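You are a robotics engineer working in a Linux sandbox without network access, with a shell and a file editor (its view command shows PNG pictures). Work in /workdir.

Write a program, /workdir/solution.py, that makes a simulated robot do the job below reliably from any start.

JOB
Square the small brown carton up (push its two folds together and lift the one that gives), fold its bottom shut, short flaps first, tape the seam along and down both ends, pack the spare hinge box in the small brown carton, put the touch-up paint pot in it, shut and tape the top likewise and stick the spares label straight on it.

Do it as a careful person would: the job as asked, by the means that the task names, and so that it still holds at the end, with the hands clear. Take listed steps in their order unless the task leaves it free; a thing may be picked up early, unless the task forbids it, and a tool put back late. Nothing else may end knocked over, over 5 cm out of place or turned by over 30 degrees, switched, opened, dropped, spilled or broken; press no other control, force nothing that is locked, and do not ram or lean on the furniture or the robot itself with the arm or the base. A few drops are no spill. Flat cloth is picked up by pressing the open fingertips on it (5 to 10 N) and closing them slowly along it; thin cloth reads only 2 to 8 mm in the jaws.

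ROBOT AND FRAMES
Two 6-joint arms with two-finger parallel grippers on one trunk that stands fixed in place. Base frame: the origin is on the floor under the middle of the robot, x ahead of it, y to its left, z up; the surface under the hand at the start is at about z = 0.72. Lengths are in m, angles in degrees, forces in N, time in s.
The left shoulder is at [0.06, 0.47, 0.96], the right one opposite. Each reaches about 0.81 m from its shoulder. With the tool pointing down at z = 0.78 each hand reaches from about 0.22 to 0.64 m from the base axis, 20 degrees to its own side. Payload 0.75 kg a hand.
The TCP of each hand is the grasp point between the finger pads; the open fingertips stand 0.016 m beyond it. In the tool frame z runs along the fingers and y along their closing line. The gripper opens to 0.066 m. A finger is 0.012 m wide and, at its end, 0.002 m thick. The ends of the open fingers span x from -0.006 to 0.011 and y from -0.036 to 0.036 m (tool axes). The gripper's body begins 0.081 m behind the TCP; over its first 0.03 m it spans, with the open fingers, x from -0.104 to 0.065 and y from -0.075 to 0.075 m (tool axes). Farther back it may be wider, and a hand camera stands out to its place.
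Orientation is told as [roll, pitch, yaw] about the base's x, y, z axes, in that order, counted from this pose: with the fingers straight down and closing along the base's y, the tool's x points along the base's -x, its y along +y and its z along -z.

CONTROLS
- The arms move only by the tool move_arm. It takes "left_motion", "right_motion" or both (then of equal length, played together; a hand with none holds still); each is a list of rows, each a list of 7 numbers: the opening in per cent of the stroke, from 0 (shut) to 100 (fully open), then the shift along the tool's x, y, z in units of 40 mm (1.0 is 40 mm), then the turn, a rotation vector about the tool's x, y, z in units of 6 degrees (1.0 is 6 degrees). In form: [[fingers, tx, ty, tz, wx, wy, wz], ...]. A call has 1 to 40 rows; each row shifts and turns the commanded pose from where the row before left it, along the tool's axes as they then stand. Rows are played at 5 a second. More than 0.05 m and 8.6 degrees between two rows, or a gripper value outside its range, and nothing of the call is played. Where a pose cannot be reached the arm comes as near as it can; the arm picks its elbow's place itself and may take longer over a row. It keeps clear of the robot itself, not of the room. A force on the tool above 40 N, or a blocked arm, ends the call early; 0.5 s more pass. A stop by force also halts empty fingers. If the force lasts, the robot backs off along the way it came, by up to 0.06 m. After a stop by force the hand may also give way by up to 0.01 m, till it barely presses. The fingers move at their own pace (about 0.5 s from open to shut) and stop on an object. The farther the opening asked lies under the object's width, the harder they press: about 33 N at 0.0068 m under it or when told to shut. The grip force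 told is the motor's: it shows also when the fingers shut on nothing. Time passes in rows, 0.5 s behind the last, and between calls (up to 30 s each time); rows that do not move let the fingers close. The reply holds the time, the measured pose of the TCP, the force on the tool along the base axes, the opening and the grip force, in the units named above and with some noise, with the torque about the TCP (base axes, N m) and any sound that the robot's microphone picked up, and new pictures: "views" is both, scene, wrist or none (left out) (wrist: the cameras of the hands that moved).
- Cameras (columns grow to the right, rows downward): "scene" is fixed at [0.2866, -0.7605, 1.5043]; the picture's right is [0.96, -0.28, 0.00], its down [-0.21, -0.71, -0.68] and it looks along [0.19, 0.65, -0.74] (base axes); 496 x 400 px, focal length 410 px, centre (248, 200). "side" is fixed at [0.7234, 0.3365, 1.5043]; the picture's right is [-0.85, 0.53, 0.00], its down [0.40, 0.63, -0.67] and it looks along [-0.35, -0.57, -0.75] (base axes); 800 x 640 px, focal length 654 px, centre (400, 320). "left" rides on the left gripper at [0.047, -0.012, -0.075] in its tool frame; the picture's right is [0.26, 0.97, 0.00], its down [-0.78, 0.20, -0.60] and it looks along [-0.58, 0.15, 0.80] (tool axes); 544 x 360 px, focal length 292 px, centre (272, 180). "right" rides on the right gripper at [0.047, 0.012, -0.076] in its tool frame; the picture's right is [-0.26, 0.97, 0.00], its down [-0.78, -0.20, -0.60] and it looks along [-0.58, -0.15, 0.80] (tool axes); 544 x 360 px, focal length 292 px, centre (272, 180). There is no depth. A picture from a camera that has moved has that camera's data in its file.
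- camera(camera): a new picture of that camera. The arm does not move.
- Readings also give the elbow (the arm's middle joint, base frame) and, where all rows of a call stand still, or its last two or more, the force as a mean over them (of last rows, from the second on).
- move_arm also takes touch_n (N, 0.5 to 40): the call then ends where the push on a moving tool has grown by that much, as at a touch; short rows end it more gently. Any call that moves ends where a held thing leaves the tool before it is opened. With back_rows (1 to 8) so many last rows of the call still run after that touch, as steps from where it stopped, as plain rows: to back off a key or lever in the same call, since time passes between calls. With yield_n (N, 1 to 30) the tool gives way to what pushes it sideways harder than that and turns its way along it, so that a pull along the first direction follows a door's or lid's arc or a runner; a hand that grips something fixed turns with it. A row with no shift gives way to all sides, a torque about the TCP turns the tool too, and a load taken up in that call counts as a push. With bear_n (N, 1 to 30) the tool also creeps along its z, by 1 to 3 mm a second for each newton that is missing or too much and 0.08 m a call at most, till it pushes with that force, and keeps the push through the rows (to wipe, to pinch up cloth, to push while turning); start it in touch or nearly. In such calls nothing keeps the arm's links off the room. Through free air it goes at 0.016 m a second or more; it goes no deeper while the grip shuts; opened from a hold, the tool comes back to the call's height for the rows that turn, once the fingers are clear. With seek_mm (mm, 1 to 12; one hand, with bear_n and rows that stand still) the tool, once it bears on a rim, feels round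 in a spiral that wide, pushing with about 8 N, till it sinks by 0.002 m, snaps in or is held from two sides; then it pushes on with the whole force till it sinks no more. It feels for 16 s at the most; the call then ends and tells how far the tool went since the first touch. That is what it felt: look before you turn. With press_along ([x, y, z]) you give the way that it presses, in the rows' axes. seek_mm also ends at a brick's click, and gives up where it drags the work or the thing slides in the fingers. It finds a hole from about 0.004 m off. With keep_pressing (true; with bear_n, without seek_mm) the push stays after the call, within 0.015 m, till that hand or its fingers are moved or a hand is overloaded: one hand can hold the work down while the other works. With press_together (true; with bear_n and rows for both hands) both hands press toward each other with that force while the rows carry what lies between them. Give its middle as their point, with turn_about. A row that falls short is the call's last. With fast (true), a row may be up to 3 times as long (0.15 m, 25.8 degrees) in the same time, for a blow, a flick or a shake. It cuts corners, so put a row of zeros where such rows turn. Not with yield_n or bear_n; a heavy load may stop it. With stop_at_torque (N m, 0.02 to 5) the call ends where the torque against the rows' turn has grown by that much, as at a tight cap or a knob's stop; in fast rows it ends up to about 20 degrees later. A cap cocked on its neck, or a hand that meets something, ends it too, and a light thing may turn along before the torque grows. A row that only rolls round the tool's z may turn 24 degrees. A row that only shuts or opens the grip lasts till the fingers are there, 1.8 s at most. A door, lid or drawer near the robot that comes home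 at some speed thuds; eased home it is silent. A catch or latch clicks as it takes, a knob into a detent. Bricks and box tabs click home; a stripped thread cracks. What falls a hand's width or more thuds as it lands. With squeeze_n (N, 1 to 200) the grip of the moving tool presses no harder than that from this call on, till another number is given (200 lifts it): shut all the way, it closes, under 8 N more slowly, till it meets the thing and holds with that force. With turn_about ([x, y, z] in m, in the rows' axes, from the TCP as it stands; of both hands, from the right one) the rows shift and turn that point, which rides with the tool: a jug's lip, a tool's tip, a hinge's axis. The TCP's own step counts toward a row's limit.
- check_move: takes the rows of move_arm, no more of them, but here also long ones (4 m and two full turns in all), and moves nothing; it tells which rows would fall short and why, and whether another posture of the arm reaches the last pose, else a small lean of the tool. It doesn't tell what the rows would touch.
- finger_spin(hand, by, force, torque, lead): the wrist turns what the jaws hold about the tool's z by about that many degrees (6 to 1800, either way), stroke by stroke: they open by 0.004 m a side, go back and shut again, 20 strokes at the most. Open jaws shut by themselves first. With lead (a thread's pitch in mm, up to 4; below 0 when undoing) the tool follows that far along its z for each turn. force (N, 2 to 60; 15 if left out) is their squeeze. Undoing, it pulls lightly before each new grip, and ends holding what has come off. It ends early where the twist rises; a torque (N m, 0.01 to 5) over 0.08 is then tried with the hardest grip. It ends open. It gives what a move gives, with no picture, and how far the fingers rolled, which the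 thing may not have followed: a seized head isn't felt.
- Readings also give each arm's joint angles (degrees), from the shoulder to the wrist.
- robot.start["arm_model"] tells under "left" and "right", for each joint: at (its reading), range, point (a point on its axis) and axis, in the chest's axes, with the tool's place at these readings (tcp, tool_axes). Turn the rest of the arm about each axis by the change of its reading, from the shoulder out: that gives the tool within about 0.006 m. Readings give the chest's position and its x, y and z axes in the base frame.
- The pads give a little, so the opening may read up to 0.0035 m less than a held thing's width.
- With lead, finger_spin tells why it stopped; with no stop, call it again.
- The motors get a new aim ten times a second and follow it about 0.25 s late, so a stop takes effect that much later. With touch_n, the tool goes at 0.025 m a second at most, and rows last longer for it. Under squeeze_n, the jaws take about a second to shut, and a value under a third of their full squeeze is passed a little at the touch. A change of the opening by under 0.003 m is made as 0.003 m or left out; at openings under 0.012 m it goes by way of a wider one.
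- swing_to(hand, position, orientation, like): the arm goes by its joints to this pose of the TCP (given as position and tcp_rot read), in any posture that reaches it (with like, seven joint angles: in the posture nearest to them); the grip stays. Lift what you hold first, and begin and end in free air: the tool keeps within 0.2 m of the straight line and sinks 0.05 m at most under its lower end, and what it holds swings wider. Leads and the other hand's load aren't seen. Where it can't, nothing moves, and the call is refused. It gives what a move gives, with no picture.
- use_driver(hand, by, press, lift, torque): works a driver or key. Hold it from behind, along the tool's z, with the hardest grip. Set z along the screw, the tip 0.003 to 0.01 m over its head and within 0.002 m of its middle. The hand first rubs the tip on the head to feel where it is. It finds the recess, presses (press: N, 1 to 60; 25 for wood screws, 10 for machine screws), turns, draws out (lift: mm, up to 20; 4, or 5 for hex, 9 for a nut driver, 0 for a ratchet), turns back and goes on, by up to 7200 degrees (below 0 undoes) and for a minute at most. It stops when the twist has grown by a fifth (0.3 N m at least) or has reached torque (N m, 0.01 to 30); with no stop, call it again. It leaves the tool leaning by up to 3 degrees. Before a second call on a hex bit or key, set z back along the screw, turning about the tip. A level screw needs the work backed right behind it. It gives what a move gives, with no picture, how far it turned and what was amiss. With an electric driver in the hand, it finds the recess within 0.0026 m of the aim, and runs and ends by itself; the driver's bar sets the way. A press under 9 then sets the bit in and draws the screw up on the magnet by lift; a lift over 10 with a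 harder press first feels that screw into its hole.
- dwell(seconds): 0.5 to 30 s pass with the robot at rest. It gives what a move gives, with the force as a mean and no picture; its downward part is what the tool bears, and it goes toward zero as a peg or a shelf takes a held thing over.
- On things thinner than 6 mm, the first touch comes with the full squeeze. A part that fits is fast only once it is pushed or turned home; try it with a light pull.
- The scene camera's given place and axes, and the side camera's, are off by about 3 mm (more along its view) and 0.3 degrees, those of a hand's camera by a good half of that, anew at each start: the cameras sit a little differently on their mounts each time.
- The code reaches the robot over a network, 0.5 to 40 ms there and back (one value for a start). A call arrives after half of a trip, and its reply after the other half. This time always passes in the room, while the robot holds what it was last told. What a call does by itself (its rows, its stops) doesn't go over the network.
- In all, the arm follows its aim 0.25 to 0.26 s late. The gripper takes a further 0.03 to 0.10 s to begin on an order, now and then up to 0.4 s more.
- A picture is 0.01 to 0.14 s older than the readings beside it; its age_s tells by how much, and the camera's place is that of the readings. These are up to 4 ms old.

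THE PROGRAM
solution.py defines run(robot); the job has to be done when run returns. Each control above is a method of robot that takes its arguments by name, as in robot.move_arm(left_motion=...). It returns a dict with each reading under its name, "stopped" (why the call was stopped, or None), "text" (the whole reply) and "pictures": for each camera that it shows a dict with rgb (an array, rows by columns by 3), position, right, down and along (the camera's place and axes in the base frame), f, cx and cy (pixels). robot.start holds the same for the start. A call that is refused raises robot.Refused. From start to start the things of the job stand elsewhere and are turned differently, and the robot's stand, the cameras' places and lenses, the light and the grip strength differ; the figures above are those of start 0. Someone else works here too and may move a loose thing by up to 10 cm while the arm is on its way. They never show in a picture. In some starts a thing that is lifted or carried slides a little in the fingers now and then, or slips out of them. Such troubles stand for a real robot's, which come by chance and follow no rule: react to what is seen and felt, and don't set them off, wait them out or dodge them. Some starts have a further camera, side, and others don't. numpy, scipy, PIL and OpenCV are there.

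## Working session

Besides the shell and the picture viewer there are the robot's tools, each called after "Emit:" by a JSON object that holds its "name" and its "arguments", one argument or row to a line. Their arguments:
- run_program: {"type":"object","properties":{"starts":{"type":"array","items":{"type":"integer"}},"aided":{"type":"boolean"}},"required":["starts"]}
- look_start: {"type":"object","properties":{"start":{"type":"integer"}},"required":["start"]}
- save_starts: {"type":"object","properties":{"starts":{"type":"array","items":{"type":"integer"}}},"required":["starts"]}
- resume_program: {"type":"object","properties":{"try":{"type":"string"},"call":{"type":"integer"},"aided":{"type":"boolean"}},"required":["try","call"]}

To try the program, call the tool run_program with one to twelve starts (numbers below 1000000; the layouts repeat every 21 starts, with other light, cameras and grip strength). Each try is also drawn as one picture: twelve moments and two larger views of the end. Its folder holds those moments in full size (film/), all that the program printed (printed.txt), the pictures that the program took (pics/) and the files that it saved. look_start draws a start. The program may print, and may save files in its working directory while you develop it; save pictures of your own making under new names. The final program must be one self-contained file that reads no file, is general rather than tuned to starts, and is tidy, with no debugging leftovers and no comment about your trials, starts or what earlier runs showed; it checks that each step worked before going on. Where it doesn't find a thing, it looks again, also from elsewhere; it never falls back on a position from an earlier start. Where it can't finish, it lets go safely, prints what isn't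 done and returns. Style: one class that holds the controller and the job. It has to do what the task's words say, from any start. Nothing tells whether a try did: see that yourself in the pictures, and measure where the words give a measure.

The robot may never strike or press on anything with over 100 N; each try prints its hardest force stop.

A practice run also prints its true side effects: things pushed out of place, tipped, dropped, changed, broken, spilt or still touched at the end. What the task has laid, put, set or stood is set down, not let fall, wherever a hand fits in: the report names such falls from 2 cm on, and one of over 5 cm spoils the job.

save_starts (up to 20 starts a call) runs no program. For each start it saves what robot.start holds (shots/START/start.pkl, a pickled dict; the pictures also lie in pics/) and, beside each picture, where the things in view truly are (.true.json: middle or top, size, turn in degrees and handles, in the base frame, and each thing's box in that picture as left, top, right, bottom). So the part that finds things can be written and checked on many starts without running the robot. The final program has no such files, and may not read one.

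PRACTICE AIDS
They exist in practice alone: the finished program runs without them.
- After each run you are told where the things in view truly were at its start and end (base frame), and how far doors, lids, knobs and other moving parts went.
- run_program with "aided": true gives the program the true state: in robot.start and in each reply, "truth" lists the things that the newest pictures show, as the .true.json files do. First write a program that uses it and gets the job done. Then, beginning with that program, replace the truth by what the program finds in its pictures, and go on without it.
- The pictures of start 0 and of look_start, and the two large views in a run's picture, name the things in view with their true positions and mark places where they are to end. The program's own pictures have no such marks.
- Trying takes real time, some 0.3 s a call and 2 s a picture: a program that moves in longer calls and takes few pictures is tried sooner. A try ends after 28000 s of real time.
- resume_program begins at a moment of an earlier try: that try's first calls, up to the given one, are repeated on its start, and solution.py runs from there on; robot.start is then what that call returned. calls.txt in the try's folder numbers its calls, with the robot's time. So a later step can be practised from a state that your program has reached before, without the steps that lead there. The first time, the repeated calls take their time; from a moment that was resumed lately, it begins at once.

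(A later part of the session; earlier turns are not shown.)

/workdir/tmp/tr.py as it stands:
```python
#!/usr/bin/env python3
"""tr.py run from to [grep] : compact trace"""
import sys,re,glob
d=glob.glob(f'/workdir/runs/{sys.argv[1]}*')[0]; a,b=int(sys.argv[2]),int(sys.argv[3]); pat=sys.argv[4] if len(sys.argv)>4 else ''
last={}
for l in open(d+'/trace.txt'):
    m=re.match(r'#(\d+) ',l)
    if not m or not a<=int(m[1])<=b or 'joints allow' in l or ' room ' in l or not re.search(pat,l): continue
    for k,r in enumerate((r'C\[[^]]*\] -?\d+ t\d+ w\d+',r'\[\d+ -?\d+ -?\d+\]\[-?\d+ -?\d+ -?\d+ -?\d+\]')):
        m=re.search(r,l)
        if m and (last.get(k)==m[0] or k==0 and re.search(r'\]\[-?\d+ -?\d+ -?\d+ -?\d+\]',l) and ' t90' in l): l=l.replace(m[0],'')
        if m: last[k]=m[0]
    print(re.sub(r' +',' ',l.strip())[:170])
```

Emit:
{"name": "run_program", "arguments": {
  "starts": [233,450,472,494,516,538,560,582],
  "aided": true
}}

```text
start 233: the program ran to its end; ended at 1063 s after 568 calls; force stops 0; side effects: none; picture: runs/089_start233/film.png
truly, at the start (base frame, m): small brown carton middle [0.425, -0.112, 0.722], turned -84.0 degrees; spare hinge box middle [0.476, -0.432, 0.741], turned 1.0 degrees; small brown carton inside top [0.38, -0.116, 0.808], turned -84.0 degrees; touch-up paint pot middle [0.567, -0.426, 0.748], turned -100.0 degrees; spares label middle [0.535, 0.168, 0.795], turned -101.0 degrees; small brown carton back bottom flap middle [0.349, -0.291, 0.732], turned to 0.0 degrees (shut 90.0, open 0.0); small brown carton right bottom flap middle [0.357, -0.325, 0.725], turned to -0.0 degrees (shut 90.0, open 0.0); small brown carton back wall middle [0.442, -0.281, 0.732], turned to 178.0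 degrees (shut 90.0, open 0.0); small brown carton left bottom flap middle [0.332, -0.086, 0.729], turned to 0.0 degrees (shut 90.0, open 0.0); small brown carton front bottom flap middle [0.331, -0.122, 0.722], turned to 0.0 degrees (shut 90.0, open 0.0); small brown carton left wall middle [0.421, -0.077, 0.729], turned to 2.0 degrees (shut 90.0, open 0.0); small brown carton back top flap middle [0.536, -0.271, 0.732], turned to 0.0 degrees (shut 90.0, open 0.0); small brown carton left top flap middle [0.511, -0.068, 0.729], turned to 0.0 degrees (shut 90.0, open 0.0); small brown carton front top flap middle [0.518, -0.102, 0.722], turned to 0.0 degrees (shut 90.0, open 0.0); label feeder middle [0.56, 0.163, 0.757], turned -101.0 degrees
truly, at the end (base frame, m): small brown carton middle [0.345, -0.165, 0.772], turned 148.0 degrees; spare hinge box middle [0.367, -0.121, 0.744], turned -122.0 degrees; small brown carton inside top [0.391, -0.091, 0.728], turned 148.0 degrees; touch-up paint pot middle [0.412, -0.05, 0.751], turned -88.0 degrees; spares label middle [0.409, -0.055, 0.825], turned -123.0 degrees; small brown carton front top flap middle [0.368, -0.128, 0.823], turned to 90.2 degrees (shut 90.0, open 0.0); small brown carton left top flap middle [0.454, -0.133, 0.817], turned to 92.8 degrees (shut 90.0, open 0.0)
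truly, parts that move: small brown carton back bottom flap turns from 90 (shut) to 0 (open) degrees: 0 at the start, -2.8 to 90.5 on the way, 90 at the end; small brown carton right bottom flap turns from 90 (shut) to 0 (open) degrees: -0 at the start, -0 to 160.4 on the way, 91.2 at the end; small brown carton back wall turns from 90 (shut) to 0 (open) degrees: 178 at the start, 45 to 178 on the way, 92.2 at the end; small brown carton left bottom flap turns from 90 (shut) to 0 (open) degrees: 0 at the start, 0 to 160.2 on the way, 91.6 at the end; small brown carton front bottom flap turns from 90 (shut) to 0 (open) degrees: 0 at the start, -2.8 to 90.5 on the way, 90 at the end; small brown carton left wall turns from 90 (shut) to 0 (open) degrees: 2 at the start, 2 to 135 on the way, 87.8 at the end; small brown carton back top flap turns from 90 (shut) to 0 (open) degrees: 0 at the start, 0 to 90.4 on the way, 90.3 at the end; small brown carton left top flap turns from 90 (shut) to 0 (open) degrees: 0 at the start, -0.2 to 156.3 on the way, 92.8 at the end
#25 all [2 -1 0] box[0 0 -1] feeder[4 0 0] gun[-1 1 0] leaflet[5 -1 0] pot[1 -1 0]
#201 gun in hand [-83 -25 -9] 50.7 true [-84 -25 -9] 50.3 roller err [-1 0 -1]
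#451 gun in hand [-82 -24 -11] 50.2 true [-84 -25 -9] 49.6 roller err [-2 -2 0]
#562 label -0.8 0.38 [388 -90 -32][90 92 90 93] label[-1 40 0] inhand[-181 56 234] y-123.0 t0
The carton is packed, taped and labelled.

start 450: the program ran to its end; ended at 1030 s after 551 calls; force stops 0; side effects: none; picture: runs/089_start450/film.png
truly, at the start (base frame, m): small brown carton middle [0.439, -0.066, 0.722], turned -78.0 degrees; spare hinge box middle [0.505, -0.4, 0.741], turned 66.0 degrees; small brown carton inside top [0.396, -0.076, 0.808], turned -78.0 degrees; touch-up paint pot middle [0.596, -0.422, 0.748], turned -95.0 degrees; spares label middle [0.545, 0.156, 0.795], turned -77.0 degrees; small brown carton back bottom flap middle [0.384, -0.252, 0.732], turned to 0.0 degrees (shut 90.0, open 0.0); small brown carton right bottom flap middle [0.396, -0.286, 0.725], turned to -0.0 degrees (shut 90.0, open 0.0); small brown carton back wall middle [0.476, -0.232, 0.732], turned to 178.0 degrees (shut 90.0, open 0.0); small brown carton right wall middle [0.483, -0.267, 0.725], turned to 2.0 degrees (shut 90.0, open 0.0); small brown carton front bottom flap middle [0.348, -0.086, 0.722], turned to 0.0 degrees (shut 90.0, open 0.0); small brown carton back top flap middle [0.567, -0.212, 0.732], turned to 0.0 degrees (shut 90.0, open 0.0); small brown carton right top flap middle [0.571, -0.247, 0.725], turned to -0.0 degrees (shut 90.0, open 0.0); small brown carton left bottom flap middle [0.344, -0.051, 0.729], turned to 0.0 degrees (shut 90.0, open 0.0); small brown carton left wall middle [0.432, -0.032, 0.729], turned to 2.0 degrees (shut 90.0, open 0.0); small brown carton front top flap middle [0.531, -0.046, 0.722],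 turned to 0.0 degrees (shut 90.0, open 0.0); small brown carton left top flap middle [0.52, -0.013, 0.729], turned to 0.0 degrees (shut 90.0, open 0.0)
truly, at the end (base frame, m): small brown carton middle [0.347, -0.158, 0.772], turned 147.0 degrees; spare hinge box middle [0.369, -0.115, 0.744], turned -124.0 degrees; small brown carton inside top [0.393, -0.084, 0.728], turned 147.0 degrees; touch-up paint pot middle [0.415, -0.047, 0.751], turned -83.0 degrees; spares label middle [0.417, -0.046, 0.825], turned -123.0 degrees; small brown carton front top flap middle [0.37, -0.121, 0.823], turned to 90.2 degrees (shut 90.0, open 0.0); small brown carton left top flap middle [0.456, -0.126, 0.816], turned to 94.5 degrees (shut 90.0, open 0.0)
truly, parts that move: small brown carton back bottom flap turns from 90 (shut) to 0 (open) degrees: 0 at the start, -0.3 to 90.5 on the way, 90 at the end; small brown carton right bottom flap turns from 90 (shut) to 0 (open) degrees: -0 at the start, -0 to 158.8 on the way, 89.7 at the end; small brown carton back wall turns from 90 (shut) to 0 (open) degrees: 178 at the start, 45 to 178 on the way, 92.1 at the end; small brown carton right wall turns from 90 (shut) to 0 (open) degrees: 2 at the start, 2 to 135 on the way, 87.9 at the end; small brown carton front bottom flap turns from 90 (shut) to 0 (open) degrees: 0 at the start, 0 to 90.5 on the way, 90 at the end; small brown carton back top flap turns from 90 (shut) to 0 (open) degrees: 0 at the start, -0.7 to 90.4 on the way, 90.4 at the end; small brown carton right top flap turns from 90 (shut) to 0 (open) degrees: -0 at the start, -0 to 156.4 on the way, 94.4 at the end; small brown carton left bottom flap turns from 90 (shut) to 0 (open) degrees: 0 at the start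, 0 to 160 on the way, 93.3 at the end
#25 all [3 -3 0] box[1 -1 2] feeder[3 -2 0] gun[2 1 -1] leaflet[4 0 0] pot[0 0 0]
#197 gun in hand [-84 -26 -9] 50.3 true [-84 -24 -9] 49.8 roller err [0 2 -2]
#435 gun in hand [-83 -26 -7] 51.1 true [-84 -24 -6] 51.1 roller err [-1 0 1]
#545 label -0.5 0.45 [390 -82 -33][90 94 90 94] label[3 45 0] inhand[-174 81 235] y-123.0 t0
The carton is packed, taped and labelled.

start 472: the program ran to its end; ended at 1059 s after 572 calls; force stops 0; side effects: none; picture: runs/089_start472/film.png
truly, at the start (base frame, m): small brown carton middle [0.42, -0.015, 0.722], turned -85.0 degrees; spare hinge box middle [0.453, -0.429, 0.741], turned -104.0 degrees; small brown carton inside top [0.375, -0.019, 0.808], turned -85.0 degrees; touch-up paint pot middle [0.56, -0.414, 0.748], turned -125.0 degrees; spares label middle [0.587, 0.168, 0.795], turned -119.0 degrees; small brown carton right bottom flap middle [0.349, -0.227, 0.725], turned to -0.0 degrees (shut 90.0, open 0.0); small brown carton right wall middle [0.439, -0.219, 0.725], turned to 2.0 degrees (shut 90.0, open 0.0); small brown carton back bottom flap middle [0.342, -0.192, 0.732], turned to 0.0 degrees (shut 90.0, open 0.0); small brown carton back wall middle [0.436, -0.184, 0.732], turned to 178.0 degrees (shut 90.0, open 0.0); small brown carton left bottom flap middle [0.327, 0.012, 0.729], turned to 0.0 degrees (shut 90.0, open 0.0); small brown carton front bottom flap middle [0.326, -0.023, 0.722], turned to 0.0 degrees (shut 90.0, open 0.0); small brown carton left wall middle [0.416, 0.02, 0.729], turned to 2.0 degrees (shut 90.0, open 0.0); small brown carton right top flap middle [0.528, -0.21, 0.725], turned to -0.0 degrees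 (shut 90.0, open 0.0); red tape gun middle [0.434, -0.557, 0.749], turned -1.0 degrees; small brown carton back top flap middle [0.529, -0.175, 0.732], turned to 0.0 degrees (shut 90.0, open 0.0); small brown carton left top flap middle [0.506, 0.029, 0.729], turned to 0.0 degrees (shut 90.0, open 0.0)
truly, at the end (base frame, m): small brown carton middle [0.345, -0.157, 0.772], turned 148.0 degrees; spare hinge box middle [0.369, -0.112, 0.744], turned -122.0 degrees; small brown carton inside top [0.392, -0.084, 0.728], turned 148.0 degrees; touch-up paint pot middle [0.415, -0.042, 0.751], turned -112.0 degrees; spares label middle [0.409, -0.047, 0.825], turned -122.0 degrees; small brown carton front top flap middle [0.368, -0.121, 0.823], turned to 90.2 degrees (shut 90.0, open 0.0); small brown carton left top flap middle [0.455, -0.126, 0.818], turned to 91.8 degrees (shut 90.0, open 0.0); red tape gun middle [0.439, -0.552, 0.749], turned -2.0 degrees
truly, parts that move: small brown carton right bottom flap turns from 90 (shut) to 0 (open) degrees: -0 at the start, -0 to 157.9 on the way, 90.2 at the end; small brown carton right wall turns from 90 (shut) to 0 (open) degrees: 2 at the start, 2 to 135 on the way, 87.8 at the end; small brown carton back bottom flap turns from 90 (shut) to 0 (open) degrees: 0 at the start, 0 to 90.5 on the way, 90 at the end; small brown carton back wall turns from 90 (shut) to 0 (open) degrees: 178 at the start, 45 to 178 on the way, 92.2 at the end; small brown carton left bottom flap turns from 90 (shut) to 0 (open) degrees: 0 at the start, 0 to 159.6 on the way, 93.3 at the end; small brown carton front bottom flap turns from 90 (shut) to 0 (open) degrees: 0 at the start, -0.9 to 90.5 on the way, 90 at the end; small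 brown carton left wall turns from 90 (shut) to 0 (open) degrees: 2 at the start, 2 to 135 on the way, 87.8 at the end; small brown carton right top flap turns from 90 (shut) to 0 (open) degrees: -0 at the start, -0 to 158.8 on the way, 95.2 at the end
#25 all [-2 -2 0] box[-4 -2 1] feeder[0 -5 -1] gun[-4 1 -1] leaflet[-1 -2 0] pot[-4 -1 0]
#188 STOP grasp_gun:1824 stopped in row 6 (right hand): the held thing left the tool; the commanded pose is now the
Taking the gun again: the gun has slipped out of the fingers.
#216 gun in hand [-86 -25 -1] 39.2 true [-83 -25 2] 38.2 roller err [3 1 -1]
#458 gun in hand [-85 -24 -2] 39.0 true [-83 -24 1] 38.0 roller err [2 -1 1]
#566 label -0.6 0.37 [389 -82 -32][90 95 90 92] label[-2 40 0] inhand[-175 86 229] y-122.0 t0
The carton is packed, taped and labelled.

start 494: the program ran to its end; ended at 1140 s after 608 calls; force stops 0; side effects: none; picture: runs/089_start494/film.png
truly, at the start (base frame, m): small brown carton middle [0.448, -0.113, 0.722], turned -83.0 degrees; spare hinge box middle [0.4, -0.456, 0.741], turned -5.0 degrees; small brown carton inside top [0.404, -0.118, 0.808], turned -83.0 degrees; touch-up paint pot middle [0.512, -0.449, 0.748], turned -113.0 degrees; spares label middle [0.528, 0.122, 0.795], turned -101.0 degrees; small brown carton left bottom flap middle [0.355, -0.088, 0.729], turned to 0.0 degrees (shut 90.0, open 0.0); small brown carton left wall middle [0.444, -0.078, 0.729], turned to 2.0 degrees (shut 90.0, open 0.0); small brown carton front bottom flap middle [0.355, -0.123, 0.722], turned to 0.0 degrees (shut 90.0, open 0.0); label feeder middle [0.554, 0.117, 0.757], turned -101.0 degrees; small brown carton back wall middle [0.468, -0.282, 0.732],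 turned to 178.0 degrees (shut 90.0, open 0.0); small brown carton back bottom flap middle [0.374, -0.292, 0.732], turned to 0.0 degrees (shut 90.0, open 0.0); small brown carton left top flap middle [0.534, -0.068, 0.729], turned to 0.0 degrees (shut 90.0, open 0.0); small brown carton back top flap middle [0.561, -0.271, 0.732], turned to 0.0 degrees (shut 90.0, open 0.0); small brown carton front top flap middle [0.542, -0.102, 0.722], turned to 0.0 degrees (shut 90.0, open 0.0); carton leaflet middle [0.71, -0.291, 0.853], turned -81.0 degrees; red tape gun middle [0.471, -0.62, 0.749], turned -4.0 degrees
truly, at the end (base frame, m): small brown carton middle [0.337, -0.167, 0.772], turned 146.0 degrees; spare hinge box middle [0.363, -0.124, 0.744], turned -125.0 degrees; small brown carton inside top [0.386, -0.095, 0.728], turned 146.0 degrees; touch-up paint pot middle [0.411, -0.058, 0.751], turned -102.0 degrees; spares label middle [0.408, -0.061, 0.825], turned -124.0 degrees; small brown carton front top flap middle [0.361, -0.131, 0.823], turned to 90.2 degrees (shut 90.0, open 0.0); small brown carton left top flap middle [0.449, -0.139, 0.818], turned to 91.4 degrees (shut 90.0, open 0.0)
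truly, parts that move: small brown carton left bottom flap turns from 90 (shut) to 0 (open) degrees: 0 at the start, 0 to 160.9 on the way, 91.6 at the end; small brown carton left wall turns from 90 (shut) to 0 (open) degrees: 2 at the start, 2 to 135 on the way, 88.6 at the end; small brown carton front bottom flap turns from 90 (shut) to 0 (open) degrees: 0 at the start, -4.2 to 90.5 on the way, 90 at the end; small brown carton back wall turns from 90 (shut) to 0 (open) degrees: 178 at the start, 45 to 178 on the way, 91.4 at the end; small brown carton back bottom flap turns from 90 (shut) to 0 (open) degrees: 0 at the start, -2 to 90.4 on the way, 90 at the end; small brown carton left top flap turns from 90 (shut) to 0 (open) degrees: 0 at the start, -0.6 to 154 on the way, 91.4 at the end; small brown carton back top flap turns from 90 (shut) to 0 (open) degrees: 0 at the start, -1.1 to 90.5 on the way, 90.4 at the end; small brown carton front top flap turns from 90 (shut) to 0 (open) degrees: 0 at the start, -0.5 to 90.4 on the way, 90.2 at the end
#25 all [1 4 0] box[4 2 1] feeder[0 5 2] gun[6 6 0] leaflet[5 5 0] pot[3 3 0]
#142 see stand_up:1618 [344 -89 0] 96 off [10 -19 0] q [26 26] err [1 -16 1] 90 []
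#252 gun in hand [-82 -27 -6] 41.2 true [-79 -26 -7] 42.2 roller err [3 -1 2]
#489 gun in hand [-81 -27 -6] 40.2 true [-79 -27 -8] 41.1 roller err [2 -2 1]
#602 label 1.4 0.29 [384 -94 -34][90 94 90 91] label[1 41 0] inhand[-194 60 224] y-124.0 t0
The carton is packed, taped and labelled.

start 516: the program ran to its end; ended at 1055 s after 569 calls; force stops 0; side effects: none; picture: runs/089_start516/film.png
truly, at the start (base frame, m): spare hinge box middle [0.433, -0.463, 0.741], turned -132.0 degrees; small brown carton inside top [0.365, -0.105, 0.808], turned -90.0 degrees; touch-up paint pot middle [0.54, -0.46, 0.748], turned -90.0 degrees; spares label middle [0.494, 0.11, 0.795], turned -90.0 degrees; small brown carton left bottom flap middle [0.32, -0.07, 0.729], turned to 0.0 degrees (shut 90.0, open 0.0); small brown carton left wall middle [0.41, -0.07, 0.729], turned to 2.0 degrees (shut 90.0, open 0.0); small brown carton front bottom flap middle [0.316, -0.105, 0.722], turned to 0.0 degrees (shut 90.0, open 0.0); label feeder middle [0.52, 0.11, 0.757], turned -90.0 degrees; small brown carton left top flap middle [0.5, -0.07, 0.729], turned to 0.0 degrees (shut 90.0, open 0.0); small brown carton front top flap middle [0.504, -0.105, 0.722], turned to 0.0 degrees (shut 90.0, open 0.0); red tape gun middle [0.421, -0.587, 0.749], turned 0.0 degrees; small brown carton right bottom flap middle [0.32, -0.31, 0.725], turned to -0.0 degrees (shut 90.0, open 0.0); small brown carton right wall middle [0.41, -0.31, 0.725], turned to 2.0 degrees (shut 90.0, open 0.0); small brown carton back wall middle [0.41, -0.275, 0.732], turned to 178.0 degrees (shut 90.0, open 0.0); small brown carton back bottom flap middle [0.316, -0.275,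 0.732], turned to 0.0 degrees (shut 90.0, open 0.0); small brown carton right top flap middle [0.5, -0.31, 0.725], turned to -0.0 degrees (shut 90.0, open 0.0)
truly, at the end (base frame, m): small brown carton middle [0.346, -0.161, 0.772], turned 148.0 degrees; spare hinge box middle [0.372, -0.124, 0.744], turned -122.0 degrees; small brown carton inside top [0.392, -0.088, 0.728], turned 148.0 degrees; touch-up paint pot middle [0.414, -0.055, 0.751], turned -77.0 degrees; spares label middle [0.416, -0.053, 0.825], turned -122.0 degrees; small brown carton front top flap middle [0.369, -0.124, 0.823], turned to 90.3 degrees (shut 90.0, open 0.0); small brown carton left top flap middle [0.456, -0.129, 0.816], turned to 93.8 degrees (shut 90.0, open 0.0)
truly, parts that move: small brown carton left bottom flap turns from 90 (shut) to 0 (open) degrees: 0 at the start, 0 to 160.1 on the way, 92.8 at the end; small brown carton left wall turns from 90 (shut) to 0 (open) degrees: 2 at the start, 2 to 135 on the way, 88.2 at the end; small brown carton front bottom flap turns from 90 (shut) to 0 (open) degrees: 0 at the start, -2.2 to 90.5 on the way, 90 at the end; small brown carton left top flap turns from 90 (shut) to 0 (open) degrees: 0 at the start, -0.9 to 156.7 on the way, 93.8 at the end; small brown carton front top flap turns from 90 (shut) to 0 (open) degrees: 0 at the start, -0.6 to 90.4 on the way, 90.3 at the end; small brown carton right bottom flap turns from 90 (shut) to 0 (open) degrees: -0 at the start, -0.4 to 157.7 on the way, 90.6 at the end; small brown carton right wall turns from 90 (shut) to 0 (open) degrees: 2 at the start, 2 to 135 on the way, 88.2 at the end; small brown carton back wall turns from 90 (shut) to 0 (open) degrees: 178 at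 the start, 45 to 178 on the way, 91.8 at the end
#25 all [2 2 1] box[6 4 0] feeder[2 4 0] gun[7 6 0] leaflet[5 5 0] pot[5 4 0]
#207 gun in hand [-80 -27 -7] 39.7 true [-78 -27 -10] 41.1 roller err [1 -2 1]
#454 gun in hand [-80 -27 -7] 42.8 true [-78 -27 -10] 44.3 roller err [1 -2 1]
#563 label 0.2 0.28 [390 -86 -32][90 94 90 94] label[4 42 0] inhand[-188 86 223] y-122.0 t0
The carton is packed, taped and labelled.

start 538: the program ran to its end; ended at 1047 s after 571 calls; force stops 0; side effects: none; picture: runs/089_start538/film.png
truly, at the start (base frame, m): small brown carton middle [0.414, -0.039, 0.722], turned -83.0 degrees; spare hinge box middle [0.497, -0.391, 0.741], turned 3.0 degrees; small brown carton inside top [0.37, -0.044, 0.808], turned -83.0 degrees; touch-up paint pot middle [0.593, -0.397, 0.748], turned -92.0 degrees; spares label middle [0.573, 0.148, 0.795], turned -103.0 degrees; small brown carton left bottom flap middle [0.32, -0.015, 0.729], turned to 0.0 degrees (shut 90.0, open 0.0); small brown carton left wall middle [0.41, -0.004, 0.729], turned to 2.0 degrees (shut 90.0, open 0.0); small brown carton right bottom flap middle [0.35, -0.253, 0.725], turned to -0.0 degrees (shut 90.0, open 0.0); small brown carton back bottom flap middle [0.342, -0.219, 0.732], turned to 0.0 degrees (shut 90.0, open 0.0); small brown carton right wall middle [0.439, -0.242, 0.725], turned to 2.0 degrees (shut 90.0, open 0.0); small brown carton front bottom flap middle [0.321, -0.05, 0.722], turned to 0.0 degrees (shut 90.0, open 0.0); small brown carton back wall middle [0.435, -0.207, 0.732], turned to 178.0 degrees (shut 90.0, open 0.0); small brown carton left top flap middle [0.499, 0.007, 0.729], turned to 0.0 degrees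 (shut 90.0, open 0.0); red tape gun middle [0.464, -0.519, 0.749], turned -2.0 degrees; small brown carton front top flap middle [0.507, -0.027, 0.722], turned to 0.0 degrees (shut 90.0, open 0.0); small brown carton right top flap middle [0.529, -0.231, 0.725], turned to -0.0 degrees (shut 90.0, open 0.0)
truly, at the end (base frame, m): small brown carton middle [0.343, -0.163, 0.772], turned 146.0 degrees; spare hinge box middle [0.365, -0.123, 0.744], turned -124.0 degrees; small brown carton inside top [0.391, -0.091, 0.728], turned 146.0 degrees; touch-up paint pot middle [0.414, -0.052, 0.751], turned -82.0 degrees; spares label middle [0.413, -0.056, 0.825], turned -124.0 degrees; small brown carton front top flap middle [0.367, -0.127, 0.823], turned to 90.2 degrees (shut 90.0, open 0.0); small brown carton left top flap middle [0.453, -0.135, 0.818], turned to 90.9 degrees (shut 90.0, open 0.0); red tape gun middle [0.465, -0.52, 0.749], turned -3.0 degrees
truly, parts that move: small brown carton left bottom flap turns from 90 (shut) to 0 (open) degrees: 0 at the start, -0.4 to 159.1 on the way, 92.2 at the end; small brown carton left wall turns from 90 (shut) to 0 (open) degrees: 2 at the start, 2 to 135 on the way, 87.8 at the end; small brown carton right bottom flap turns from 90 (shut) to 0 (open) degrees: -0 at the start, -0.4 to 160.9 on the way, 90.4 at the end; small brown carton back bottom flap turns from 90 (shut) to 0 (open) degrees: 0 at the start, -2.4 to 90.4 on the way, 90 at the end; small brown carton right wall turns from 90 (shut) to 0 (open) degrees: 2 at the start, 2 to 135 on the way, 87.8 at the end; small brown carton front bottom flap turns from 90 (shut) to 0 (open) degrees: 0 at the start, -3.2 to 90.5 on the way, 90 at the end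; small brown carton back wall turns from 90 (shut) to 0 (open) degrees: 178 at the start, 45 to 178 on the way, 92.2 at the end; small brown carton left top flap turns from 90 (shut) to 0 (open) degrees: 0 at the start, -0.2 to 155.9 on the way, 90.9 at the end
#25 all [1 1 0] box[3 3 1] feeder[-1 4 0] gun[3 4 1] leaflet[3 4 0] pot[2 4 0]
#201 gun in hand [-83 -27 -7] 52.4 true [-83 -28 -9] 51.9 roller err [0 -3 -3]
Going on after a mishap: the fingers have missed the box.
#304 RECOVER ['pack:2112', 'put_in:2134', 'grasp:2076'] C[356 -173 772] 176 t90 w88
#460 gun in hand [-81 -27 -7] 52.2 true [-82 -28 -10] 50.7 roller err [0 -2 -7]
#565 label 1.1 0.36 [389 -90 -34][90 95 90 91] label[1 41 0] inhand[-193 77 229] y-124.0 t0
The carton is packed, taped and labelled.

start 560: the program ran to its end; ended at 1068 s after 571 calls; force stops 0; side effects: none; picture: runs/089_start560/film.png
truly, at the start (base frame, m): spare hinge box middle [0.418, -0.447, 0.741], turned 26.0 degrees; small brown carton inside top [0.365, -0.105, 0.808], turned -90.0 degrees; touch-up paint pot middle [0.54, -0.46, 0.748], turned -90.0 degrees; spares label middle [0.494, 0.11, 0.795], turned -90.0 degrees; small brown carton back bottom flap middle [0.316, -0.275, 0.732], turned to 0.0 degrees (shut 90.0, open 0.0); small brown carton right bottom flap middle [0.32, -0.31, 0.725], turned to -0.0 degrees (shut 90.0, open 0.0); small brown carton back wall middle [0.41, -0.275, 0.732], turned to 178.0 degrees (shut 90.0, open 0.0); small brown carton right wall middle [0.41, -0.31, 0.725], turned to 2.0 degrees (shut 90.0, open 0.0); small brown carton back top flap middle [0.504, -0.275, 0.732], turned to 0.0 degrees (shut 90.0, open 0.0); small brown carton right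 top flap middle [0.5, -0.31, 0.725], turned to -0.0 degrees (shut 90.0, open 0.0); small brown carton left bottom flap middle [0.32, -0.07, 0.729], turned to 0.0 degrees (shut 90.0, open 0.0); small brown carton front bottom flap middle [0.316, -0.105, 0.722], turned to 0.0 degrees (shut 90.0, open 0.0); small brown carton left wall middle [0.41, -0.07, 0.729], turned to 2.0 degrees (shut 90.0, open 0.0); label feeder middle [0.52, 0.11, 0.757], turned -90.0 degrees; red tape gun middle [0.421, -0.587, 0.749], turned 0.0 degrees; small brown carton front top flap middle [0.504, -0.105, 0.722], turned to 0.0 degrees (shut 90.0, open 0.0)
truly, at the end (base frame, m): small brown carton middle [0.341, -0.164, 0.772], turned 146.0 degrees; spare hinge box middle [0.367, -0.125, 0.744], turned -124.0 degrees; small brown carton inside top [0.389, -0.092, 0.728], turned 146.0 degrees; touch-up paint pot middle [0.412, -0.053, 0.751], turned -79.0 degrees; spares label middle [0.411, -0.056, 0.825], turned -123.0 degrees; small brown carton front top flap middle [0.365, -0.128, 0.823], turned to 90.3 degrees (shut 90.0, open 0.0); small brown carton left top flap middle [0.452, -0.135, 0.816], turned to 94.4 degrees (shut 90.0, open 0.0)
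truly, parts that move: small brown carton back bottom flap turns from 90 (shut) to 0 (open) degrees: 0 at the start, -3.1 to 90.5 on the way, 90 at the end; small brown carton right bottom flap turns from 90 (shut) to 0 (open) degrees: -0 at the start, -0.1 to 160.5 on the way, 90.6 at the end; small brown carton back wall turns from 90 (shut) to 0 (open) degrees: 178 at the start, 45 to 178 on the way, 91.5 at the end; small brown carton right wall turns from 90 (shut) to 0 (open) degrees: 2 at the start, 2 to 135 on the way, 88.5 at the end; small brown carton back top flap turns from 90 (shut) to 0 (open) degrees: 0 at the start, -0.9 to 90.5 on the way, 90.4 at the end; small brown carton right top flap turns from 90 (shut) to 0 (open) degrees: -0 at the start, -0 to 156 on the way, 93.5 at the end; small brown carton left bottom flap turns from 90 (shut) to 0 (open) degrees: 0 at the start, 0 to 161.1 on the way, 93.9 at the end; small brown carton front bottom flap turns from 90 (shut) to 0 (open) degrees: 0 at the start, -2.6 to 90.6 on the way, 90 at the end
#25 all [2 0 0] box[3 1 0] feeder[3 0 0] gun[4 2 0] leaflet[5 2 0] pot[3 1 0]
#214 gun in hand [-82 -26 -6] 51.4 true [-82 -24 -6] 52.1 roller err [0 1 2]
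#451 gun in hand [-82 -25 -9] 51.3 true [-84 -24 -9] 50.4 roller err [-2 1 -3]
#565 label 0.9 0.31 [387 -90 -34][90 94 90 94] label[0 42 0] inhand[-185 77 233] y-123.0 t0
The carton is packed, taped and labelled.

start 582: the program ran to its end; ended at 1235 s after 662 calls; force stops 0; side effects: none; picture: runs/089_start582/film.png
truly, at the start (base frame, m): small brown carton middle [0.417, -0.101, 0.722], turned -82.0 degrees; spare hinge box middle [0.427, -0.437, 0.741], turned -19.0 degrees; small brown carton inside top [0.373, -0.107, 0.808], turned -82.0 degrees; touch-up paint pot middle [0.597, -0.444, 0.748], turned -98.0 degrees; spares label middle [0.539, 0.149, 0.795], turned -75.0 degrees; small brown carton left bottom flap middle [0.323, -0.079, 0.729], turned to 0.0 degrees (shut 90.0, open 0.0); small brown carton left wall middle [0.412, -0.066, 0.729], turned to 2.0 degrees (shut 90.0, open 0.0); small brown carton front bottom flap middle [0.324, -0.114, 0.722], turned to 0.0 degrees (shut 90.0, open 0.0); small brown carton left top flap middle [0.502, -0.054, 0.729], turned to 0.0 degrees (shut 90.0, open 0.0); small brown carton right bottom flap middle [0.356, -0.317, 0.725], turned to -0.0 degrees (shut 90.0, open 0.0); small brown carton front top flap middle [0.51, -0.089, 0.722], turned to 0.0 degrees (shut 90.0, open 0.0); small brown carton back bottom flap middle [0.347, -0.282, 0.732], turned to 0.0 degrees (shut 90.0, open 0.0); label feeder middle [0.564, 0.156, 0.757], turned -75.0 degrees; small brown carton back wall middle [0.44, -0.27, 0.732], turned to 178.0 degrees (shut 90.0, open 0.0); red tape gun middle [0.485, -0.564, 0.749], turned 2.0 degrees; small brown carton back top flap middle [0.533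, -0.257, 0.732], turned to 0.0 degrees (shut 90.0, open 0.0)
truly, at the end (base frame, m): small brown carton middle [0.352, -0.169, 0.772], turned 149.0 degrees; spare hinge box middle [0.372, -0.126, 0.744], turned -122.0 degrees; small brown carton inside top [0.398, -0.095, 0.728], turned 149.0 degrees; touch-up paint pot middle [0.416, -0.055, 0.751], turned -82.0 degrees; spares label middle [0.416, -0.059, 0.825], turned -121.0 degrees; small brown carton front top flap middle [0.375, -0.132, 0.823], turned to 90.1 degrees (shut 90.0, open 0.0); small brown carton left top flap middle [0.461, -0.135, 0.819], turned to 90.6 degrees (shut 90.0, open 0.0)
truly, parts that move: small brown carton left bottom flap turns from 90 (shut) to 0 (open) degrees: 0 at the start, 0 to 161.2 on the way, 93.5 at the end; small brown carton left wall turns from 90 (shut) to 0 (open) degrees: 2 at the start, 2 to 135 on the way, 87.8 at the end; small brown carton front bottom flap turns from 90 (shut) to 0 (open) degrees: 0 at the start, -1.5 to 90.5 on the way, 90 at the end; small brown carton left top flap turns from 90 (shut) to 0 (open) degrees: 0 at the start, -0.6 to 154.9 on the way, 90.6 at the end; small brown carton right bottom flap turns from 90 (shut) to 0 (open) degrees: -0 at the start, -0 to 157.3 on the way, 90 at the end; small brown carton front top flap turns from 90 (shut) to 0 (open) degrees: 0 at the start, -0.5 to 90.3 on the way, 90.1 at the end; small brown carton back bottom flap turns from 90 (shut) to 0 (open) degrees: 0 at the start, -1.6 to 90.4 on the way, 90 at the end; small brown carton back wall turns from 90 (shut) to 0 (open) degrees: 178 at the start, 45 to 178 on the way, 92.2 at the end
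#25 all [2 0 0] box[4 1 0] feeder[2 3 0] gun[5 3 0] leaflet[4 4 0] pot[4 2 0]
#199 gun in hand [-81 -27 -9] 51.7 true [-82 -26 -10] 51.5 roller err [-1 0 -1]
Going on after a mishap: the fingers have come down on something.
#330 RECOVER ['pack:2112', 'put_in:2134', 'grasp:2072'] C[358 -173 772] 176 t90 w88
#468 gun in hand [-81 -27 -11] 51.2 true [-82 -27 -11] 50.5 roller err [0 0 -2]
#521 tape -0.11 0.03
#521 tape -0.1365 0.01
#521 tape -0.1585 0.02
#548 gun in hand [-81 -27 -10] 51.5 true [-81 -26 -9] 51.8 roller err [0 1 2]
#656 label 0.0 0.37 [395 -92 -31][90 92 90 91] label[0 40 0] inhand[-179 69 233] y-121.0 t0
The carton is packed, taped and labelled.
```

```bash
cd /workdir; python3 tmp/tr.py 089_start582 468 520 | cut -c1-170
```

```text
#468 gun in hand [-81 -27 -11] 51.2 true [-82 -27 -11] 50.5 roller err [0 0 -2]
#469 tape_far_end:1913 R[2 1 9][-12 -3 -6] [394 -92 -34][90 92 90 91] roller[157 5 -32] GAM50 m[157 5 -32] F-0.2 Z0.4/-0 B80
#470 tape_far_end:1914 R[0 1 0][-5 -2 -3] roller[151 2 -40] GAM51 m[151 1 -40] F0.1 Z0.1/-0 B78
#471 tape_far_end:1915 L[2 1 0][-1 3 23] roller[151 2 -40] GAM51 m[151 1 -40] F0.1 Z0.1/-0 B78
#472 tape_far_end:1916 R[1 -2 -7][14 4 -5] roller[136 -2 -47] GAM51 m[136 -3 -46] F0.7 Z-1.5/-0 B78
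#473 TEXT tape_far_end:1917 heard: rip
#473 tape_far_end:1917 R[-6 6 -5][3 -2 -6] roller[136 2 -50] GAM51 m[122 1 -42] F4.5 Z3.4/-0 B82
#474 TEXT tape_far_end:1918 heard: snap, rip
#474 tape_far_end:1918 R[-10 10 -7][16 0 -5] roller[136 2 -52] GAM50 m[115 1 -43] F5.2 Z5.1/0 B83
#475 tape_far_end:1918 R[-11 9 -9][16 1 -6] roller[137 -2 -56] GAM50 m[113 -2 -45] F6.6 Z3.9/-0 B84
#476 TEXT tape_far_end:1919 heard: snap, rip
#476 tape_far_end:1919 R[-12 10 -9][10 -2 -10] roller[137 -2 -17] GAM49 m[111 -1 -6] F6.1 Z6.1/0 B84
#477 tape_far_end:1922 R[-11 11 -6][6 -2 -9] roller[138 0 -9] GAM49 m[111 1 3] F5.8 Z7.2/-0 B84
#478 tape_far_end:1924 R[-6 9 -9][15 7 -3] roller[113 0 12] GAM50 m[111 4 16] F0.2 Z6.6/-0 B85
#479 TEXT tape_far_end:1930 heard: rip
#479 tape_far_end:1930 R[-7 4 1][6 2 12] roller[108 -3 11] GAM50 m[108 1 15] F1.0 Z15.8/9 B86
#480 TEXT tape_far_end:1933 heard: rip
#480 tape_far_end:1933 R[2 -5 2][6 2 13] roller[92 -10 11] GAM49 m[89 -5 15] F2.7 Z11.8/11 B77
#481 hold_beside_seam:1939 L[2 0 -4][1 -1 -6] roller[92 -10 11] GAM49 m[89 -5 15] F2.5 Z12.1/11 B77
#482 hold_beside_seam:1940 L[1 1 0][-7 7 2] roller[92 -10 11] GAM49 m[89 -5 15] F2.5 Z12.0/11 B77
#483 hold_beside_seam:1941 L[1 0 2][1 -1 3] roller[92 -10 11] GAM49 m[89 -5 15] F2.5 Z12.0/11 B77
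#484 hold_beside_seam:1942 L[2 -1 1][-3 1 19] roller[92 -10 11] GAM49 m[89 -5 15] F2.5 Z12.0/11 B77
#485 TEXT tape_along:1952 heard: rip
#485 tape_along:1952 R[0 -3 1][6 2 14] roller[48 -6 12] GAM49 m[45 -1 14] F1.7 Z13.9/11 B76
#486 TEXT tape_along:1952 heard: rip
#486 tape_along:1952 R[0 -2 1][6 2 12] roller[13 -5 12] GAM49 m[6 0 14] F2.1 Z16.2/11 B75
#487 TEXT tape_along:1952 heard: rip
#487 tape_along:1952 R[-2 -3 0][3 0 11] roller[-26 -10 12] GAM49 m[-34 -3 14] F1.6 Z13.8/11 B74
#488 TEXT tape_along:1952 heard: rip
#488 tape_along:1952 R[2 0 -4][1 -5 11] roller[-44 -11 12] GAM46 m[-68 2 10] F2.4 Z20.3/11 B68
#489 TEXT tape_along:1952 heard: rip
#489 tape_along:1952 R[2 1 -4][0 -4 11] roller[-79 -12 13] GAM46 m[-104 2 10] F2.4 Z20.7/11 B67
#490 tape_along:1952 R[-2 3 -7][1 -2 6] roller[-99 -34 13] GAM40 m[-123 0 6] F0.8 Z15.2/11 B66
#491 tape_near_end:1957 R[-8 0 -5][1 -10 -3] roller[-136 -62 14] GAM31 m[-128 -2 6] F-1.3 Z-1.2/2 B35
#492 tape_near_end:1958 R[-8 0 -8][1 -10 -2] roller[-158 -63 -13] GAM31 m[-148 -2 -19] F-1.5 Z-1.4/3 B34
#493 tape_near_end:1966 R[11 -6 -3][-2 -1 -3] roller[-142 -66 -8] GAM29 m[-121 0 -7] F-3.5 Z1.0/0 B33
#494 tape_near_end:1967 R[20 -10 -2][-2 -1 -4] roller[-144 -73 -12] GAM26 m[-108 -2 -3] F-4.0 Z2.8/-0 B35
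#495 tape_near_end:1967 R[27 -12 1][-2 -3 -2] roller[-145 -77 -12] GAM24 m[-100 -1 1] F-4.4 Z3.9/0 B37
#496 tape_near_end:1967 R[29 -14 1][-3 4 -2] roller[-144 -78 -11] GAM23 m[-97 -1 2] F-4.8 Z4.7/0 B37
#497 tape_near_end:1967 R[30 -14 1][-3 4 -1] roller[-145 -79 -11] GAM22 m[-96 -1 2] F-4.9 Z4.5/0 B37
#498 TEXT tape_near_end:1968 heard: snap
#498 tape_near_end:1968 R[32 -19 -4][-3 2 0] roller[-148 -92 -35] GAM19 m[-90 -8 -21] F-4.0 Z8.3/2 B35
#499 tape_near_end:1973 R[35 -21 -5][-1 -8 -1] roller[-148 -92 -52] GAM18 m[-86 -4 -41] F-3.1 Z9.2/2 B34
#500 tape_near_end:1975 R[30 -21 -7][-4 14 -9] roller[-150 -94 -47] GAM17 m[-85 -3 -44] F-4.5 Z8.6/-0 B40
#501 tape_near_end:1975 R[29 -20 -7][-4 15 -8] roller[-153 -92 -45] GAM17 m[-85 -2 -44] F-5.2 Z10.1/-0 B44
#502 tape_near_end:1975 R[27 -19 -6][-4 15 -8] roller[-157 -92 -40] GAM16 m[-87 -1 -46] F-5.5 Z10.3/0 B47
#503 tape_near_end:1975 R[27 -19 -5][-3 15 -7] [394 -93 -33][90 92 90 91] roller[-163 -90 -35] GAM15 m[-88 0 -47] F-5.7 Z11.4/-0 B51
#504 tape_near_end:1975 R[24 -19 -4][-4 13 -5] roller[-165 -93 -29] GAM15 m[-90 0 -48] F-6.4 Z13.1/0 B52
#505 tape_near_end:1977 R[1 -1 -1][0 -12 -7] roller[-182 5 73] GAM49 m[-183 12 79] F-0.2 Z-1.5/-0 B61
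#506 tape_near_end:1979 L[1 1 -4][2 -1 -6] [394 -90 -32][90 92 90 91] roller[-181 7 73] GAM49 m[-184 13 79] F-0.2 Z-1.6/-0 B61
#507 put_back:1861 R[1 -1 4][0 1 -1] roller[350 -147 105] GAM52 m[345 -143 115] F0.2 Z0.8/-0 B29
#508 put_back:1861 R[2 -3 3][1 0 -1] roller[441 -301 51] GAM52 m[439 -296 60] F0.5 Z4.0/-0 B23
#509 put_back:1862 R[5 1 5][-2 0 2] roller[486 -307 -76] GAM44 m[479 -299 -92] F0.1 Z3.8/-0 B5
#510 put_back:1865 R[3 -1 1][-8 3 11]
#511 put_back:1866 R[4 -1 1][-1 -1 0]
#512 put_back:1867 R[-2 0 -1][3 -1 -5]
#513 check_tape:1991 L[0 0 0][7 -8 2]
#514 check_tape:1991 R[1 -2 3][2 1 -2]
#518 check_tape:1991 L[0 1 -1][0 0 4]
#519 check_tape:1991 R[0 0 -1][-8 -2 -2]
```

```bash
cd /workdir && python3 tmp/tr.py 089_start582 318 350 "thing\|still\|RECOVER" | cut -c1-170; grep -h "thing\|still\|RECOVER" runs/089_start582/trace.txt runs/089_start538/trace.txt runs/088_start363/trace.txt | grep -v gun | cut -c1-150
```

```text
#132 STOP fold_short_flaps:1707 stopped in row 8 (left hand): the held thing left the tool; the commanded pose is now the 
#138 STOP fold_short_flaps:1707 stopped in row 10 (right hand): the held thing left the tool; the commanded pose is now th
#301 thing pack:2110 find:1284 box 3 38 16 13 err[4 1 0] t0
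#303 still box 0.32 [4 1 0]
#317 thing pack:2117 shows_inside:1277 box 2 31 14 10 err[2 2 0] t0
#327 thing pack:2110 find:1284 pot 3 35 10 err[4 2 0] t0
#329 still pot 0.34 [4 2 0]
#330 RECOVER ['pack:2112', 'put_in:2134', 'grasp:2072'] C[358 -173 772] 176 t90 w88
#345 thing pack:2110 find:1284 pot 3 35 8 err[4 3 0] t0
#347 still pot 0.35 [4 3 0]
#366 thing pack:2117 shows_inside:1277 pot 2 36 15 err[1 0 0] t0
#393 STOP fold_short_flaps:1707 stopped in row 9 (left hand): the held thing left the tool; the commanded pose is now the 
#399 STOP fold_short_flaps:1707 stopped in row 8 (right hand): the held thing left the tool; the commanded pose is now the
#603 thing take_label:2156 find:1284 feeder 3 26 err[2 3 0] t0
#297 thing pack:2110 find:1284 box 3 30 12 8 err[3 3 0] t0
#299 still box 0.38 [3 3 0]
#304 RECOVER ['pack:2112', 'put_in:2134', 'grasp:2076'] C[356 -173 772] 176 t90 w88
#318 thing pack:2110 find:1284 box 3 24 14 15 err[2 1 0] t0
#320 still box 0.33 [2 1 0]
#338 thing pack:2117 shows_inside:1277 box 2 34 16 16 err[0 1 0] t0
#348 thing pack:2110 find:1284 pot 3 34 8 err[3 2 0] t0
#350 still pot 0.38 [3 2 0]
#367 thing pack:2117 shows_inside:1277 pot 2 35 7 err[0 2 0] t0
#513 thing take_label:2156 find:1284 feeder 3 25 err[-1 4 0] t0
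#164 STOP fold_short_flaps:1702 stopped in row 9 (right hand): the held thing left the tool; the commanded pose is now the
#321 thing pack:2105 find:1278 box 3 31 9 6 err[0 -2 0] t0
#323 still box 0.32 [0 -2 0]
#338 thing pack:2112 shows_inside:1271 box 2 30 21 15 err[1 -2 0] t0
#348 thing pack:2105 find:1278 pot 3 32 8 err[1 -4 0] t0
#350 still pot 0.41 [1 -4 0]
#352 RECOVER ['pack:2107', 'put_in:2129', 'grasp:2071'] C[359 -169 772] 176 t90 w88
#367 thing pack:2105 find:1278 pot 3 34 6 err[0 -3 0] t0
#369 still pot 0.32 [0 -3 0]
#382 thing pack:2112 shows_inside:1271 pot 2 38 17 err[1 -2 0] t0
#409 STOP fold_short_flaps:1702 stopped in row 8 (left hand): the held thing left the tool; the commanded pose is now the 
#531 thing take_label:2151 find:1278 feeder 3 26 err[3 -3 0] t0
```

```bash
cd /workdir && grep -v TEXT runs/089_start582/trace.txt | grep "tape_far_end:191[6-9]\|tape_along\|grasp_gun\|gun in hand" | cut -c1-150 | sed 's/\[[0-9 -]*\]\[90[0-9 ]*\]//' | awk 'NR<=19 || (NR>=20 && NR<=26) || NR>=38' | head -52; sed -n '460,464p' runs/089_start582/calls.txt | cut -c1-200
```

```text
#183 thing grasp_gun:1809 find:1284 gun 3 37 err[5 2 -1] t0
#184 grasp_gun:1812 C[306 -157 856] -27 t90 w88  R[0 1 -1][5 -3 -4] 
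#186 grasp_gun:1817 C[306 -157 856] -27 t90 w88  R[1 0 1][-2 2 5] 
#187 grasp_gun:1820 C[306 -157 856] -27 t90 w88  R[2 -1 1][-5 1 4] 
#189 grasp_gun:1824 C[306 -157 856] -27 t90 w88  R[4 -2 4][2 0 -10]  roller[452 -336 -26] GAM51 m[454 -327 15] F0.1 Z3.6/-0 
#193 gun in hand [-82 -24 -10] 50.7 true [-78 -26 -6] 51.3 roller err [4 -1 5]
#199 gun in hand [-81 -27 -9] 51.7 true [-82 -26 -10] 51.5 roller err [-1 0 -1]
#205 tape_far_end:1916 C[306 -158 856] -27 t90 w88  R[1 3 -2][14 6 -2]  roller[136 4 -41] GAM52 m[135 2 -42] F-0.7 Z1.6/-0 B
#206 tape_far_end:1917 C[306 -158 856] -27 t90 w88  R[-6 6 -4][18 5 -2]  roller[136 0 -46] GAM51 m[123 0 -42] F4.1 Z5.2/-0 B
#207 tape_far_end:1918 C[306 -158 856] -27 t90 w88  R[-9 8 -4][6 -2 -9]  roller[136 1 -47] GAM51 m[115 0 -41] F5.6 Z8.2/0 B8
#208 tape_far_end:1919 C[306 -158 856] -27 t90 w88  R[-10 10 1][0 -6 -9]  roller[138 3 -6] GAM51 m[115 2 1] F5.4 Z7.1/-0 B89
#216 tape_along:1952 C[307 -155 856] -27 t90 w88  R[0 -2 1][5 3 13]  roller[47 -7 12] GAM51 m[43 -3 14] F0.8 Z10.2/11 B77
#217 tape_along:1952 C[307 -155 856] -27 t90 w88  R[2 -3 1][4 4 10]  roller[11 -2 12] GAM51 m[5 0 14] F2.1 Z12.2/11 B76
#218 tape_along:1952 C[307 -155 856] -27 t90 w88  R[0 -2 1][4 3 10]  roller[-31 -3 12] GAM51 m[-36 0 14] F1.7 Z13.4/11 B76
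#219 tape_along:1952 C[307 -155 856] -27 t90 w88  R[0 -2 1][0 -6 7]  roller[-70 -4 12] GAM51 m[-75 -1 14] F1.3 Z11.6/11 B76
#220 tape_along:1952 C[307 -155 856] -27 t90 w88  R[3 -1 -1][1 -5 9]  roller[-93 -1 12] GAM50 m[-107 2 12] F2.4 Z16.5/11 B72
#221 tape_along:1952 C[307 -154 856] -27 t90 w88  R[2 1 -2][1 -6 9]  roller[-99 -2 12] GAM50 m[-117 1 12] F2.2 Z15.8/11 B71
#222 tape_along:1952 C[307 -154 856] -27 t90 w88  R[0 2 -2][2 -5 8]  roller[-107 0 12] GAM51 m[-125 1 12] F1.5 Z14.5/11 B71
#447 thing grasp_gun:1809 find:1284 gun 3 38 err[5 2 0] t0
#448 grasp_gun:1812 C[349 -166 772] 146 t90 w88  R[2 -1 2][3 -2 0] 
#450 grasp_gun:1812 C[349 -166 772] 146 t90 w88  R[0 1 1][4 -2 -2] 
#452 grasp_gun:1817 C[349 -166 772] 146 t90 w88  R[1 -1 0][-4 1 4] 
#453 grasp_gun:1818 C[349 -166 772] 146 t90 w88  R[0 2 -1][0 0 2] 
#454 grasp_gun:1818 C[349 -166 772] 146 t90 w88  R[0 1 -1][3 -1 -2] 
#455 grasp_gun:1820 C[349 -166 772] 146 t90 w88  R[-1 1 -1][0 0 -1] 
#457 grasp_gun:1824 C[349 -166 772] 146 t90 w88  R[2 -1 5][2 -2 -9]  roller[441 -291 61] GAM51 m[446 -287 101] F-0.3 Z3.9/-0
#489 tape_along:1952 C[349 -167 772] 146 t90 w88  R[2 1 -4][0 -4 11]  roller[-79 -12 13] GAM46 m[-104 2 10] F2.4 Z20.7/11 B6
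#490 tape_along:1952 C[349 -167 772] 146 t90 w88  R[-2 3 -7][1 -2 6]  roller[-99 -34 13] GAM40 m[-123 0 6] F0.8 Z15.2/11 B66
#528 thing grasp_gun:1809 find:1284 gun 3 38 err[4 2 0] t0
#529 grasp_gun:1812 C[352 -169 772] 148 t90 w88  R[2 0 0][6 -2 -2] 
#531 grasp_gun:1812 C[352 -169 772] 148 t90 w88  R[-1 1 0][5 -2 -4] 
#533 grasp_gun:1817 C[352 -169 772] 148 t90 w88  R[0 -1 -3][-3 1 5] 
#534 grasp_gun:1818 C[352 -169 772] 148 t90 w88  R[1 0 0][1 0 -6] 
#535 grasp_gun:1820 C[352 -169 772] 148 t90 w88  R[1 0 1][2 -1 -2] 
#537 grasp_gun:1824 C[352 -169 772] 148 t90 w88  R[2 -3 8][3 -1 -10]  roller[434 -310 60] GAM52 m[443 -302 101] F1.3 Z-1.8/-
#541 gun in hand [-82 -24 -9] 50.6 true [-78 -25 -5] 51.5 roller err [4 -1 7]
#548 gun in hand [-81 -27 -10] 51.5 true [-81 -26 -9] 51.8 roller err [0 1 2]
#554 tape_far_end:1916 C[352 -169 772] 148 t90 w88  R[3 0 -2][15 5 -5]  roller[137 6 -44] GAM52 m[140 1 -43] F0.1 Z-0.8/-0 B
#555 tape_far_end:1917 C[352 -169 772] 148 t90 w88  R[-4 4 -4][17 2 -5]  roller[136 4 -49] GAM52 m[127 -1 -43] F5.4 Z0.4/0 B
#556 tape_far_end:1918 C[352 -169 772] 148 t90 w88  R[-8 7 -4][7 -1 -7]  roller[137 4 -50] GAM51 m[121 0 -41] F5.2 Z1.9/0 B8
#557 tape_far_end:1918 C[352 -169 772] 148 t90 w88  R[-8 8 -3][4 -2 -8]  roller[136 3 -50] GAM51 m[120 0 -40] F5.9 Z3.1/0 B8
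#558 tape_far_end:1919 C[352 -169 772] 148 t90 w88  R[-8 8 -3][8 -1 -9]  roller[136 8 -12] GAM52 m[119 1 -3] F5.9 Z3.2/-0 B8
#567 tape_along:1952 C[352 -169 772] 148 t90 w88  R[0 -3 1][4 3 10]  roller[44 0 11] GAM51 m[45 -1 14] F1.9 Z14.3/11 B77
#568 tape_along:1952 C[352 -169 772] 148 t90 w88  R[-2 -2 1][4 3 9]  roller[1 2 11] GAM51 m[2 -1 14] F1.6 Z14.6/11 B77
#569 tape_along:1952 C[352 -169 772] 148 t90 w88  R[-2 -3 1][1 -2 7]  roller[-34 -1 12] GAM51 m[-36 -2 14] F1.5 Z13.2/11 B76
#570 tape_along:1952 C[352 -169 772] 148 t90 w88  R[2 -1 0][0 -5 8]  roller[-70 6 12] GAM51 m[-73 4 14] F2.1 Z17.4/11 B75
#571 tape_along:1952 C[352 -169 772] 148 t90 w88  R[2 0 0][0 -5 9]  roller[-104 3 12] GAM50 m[-108 2 13] F2.0 Z18.6/11 B74
#572 tape_along:1952 C[352 -169 772] 148 t90 w88  R[1 0 0][0 -5 9]  roller[-111 2 11] GAM51 m[-117 1 13] F1.9 Z19.1/11 B74
#573 tape_along:1952 C[352 -169 772] 148 t90 w88  R[-1 1 0][1 -5 10]  roller[-119 2 11] GAM51 m[-125 0 13] F1.4 Z17.1/11 B74
460 872.6 s camera
461 872.7 s camera
462 877.8 s move_arm
463 879.2 s swing_to
464 886.5 s move_arm
```

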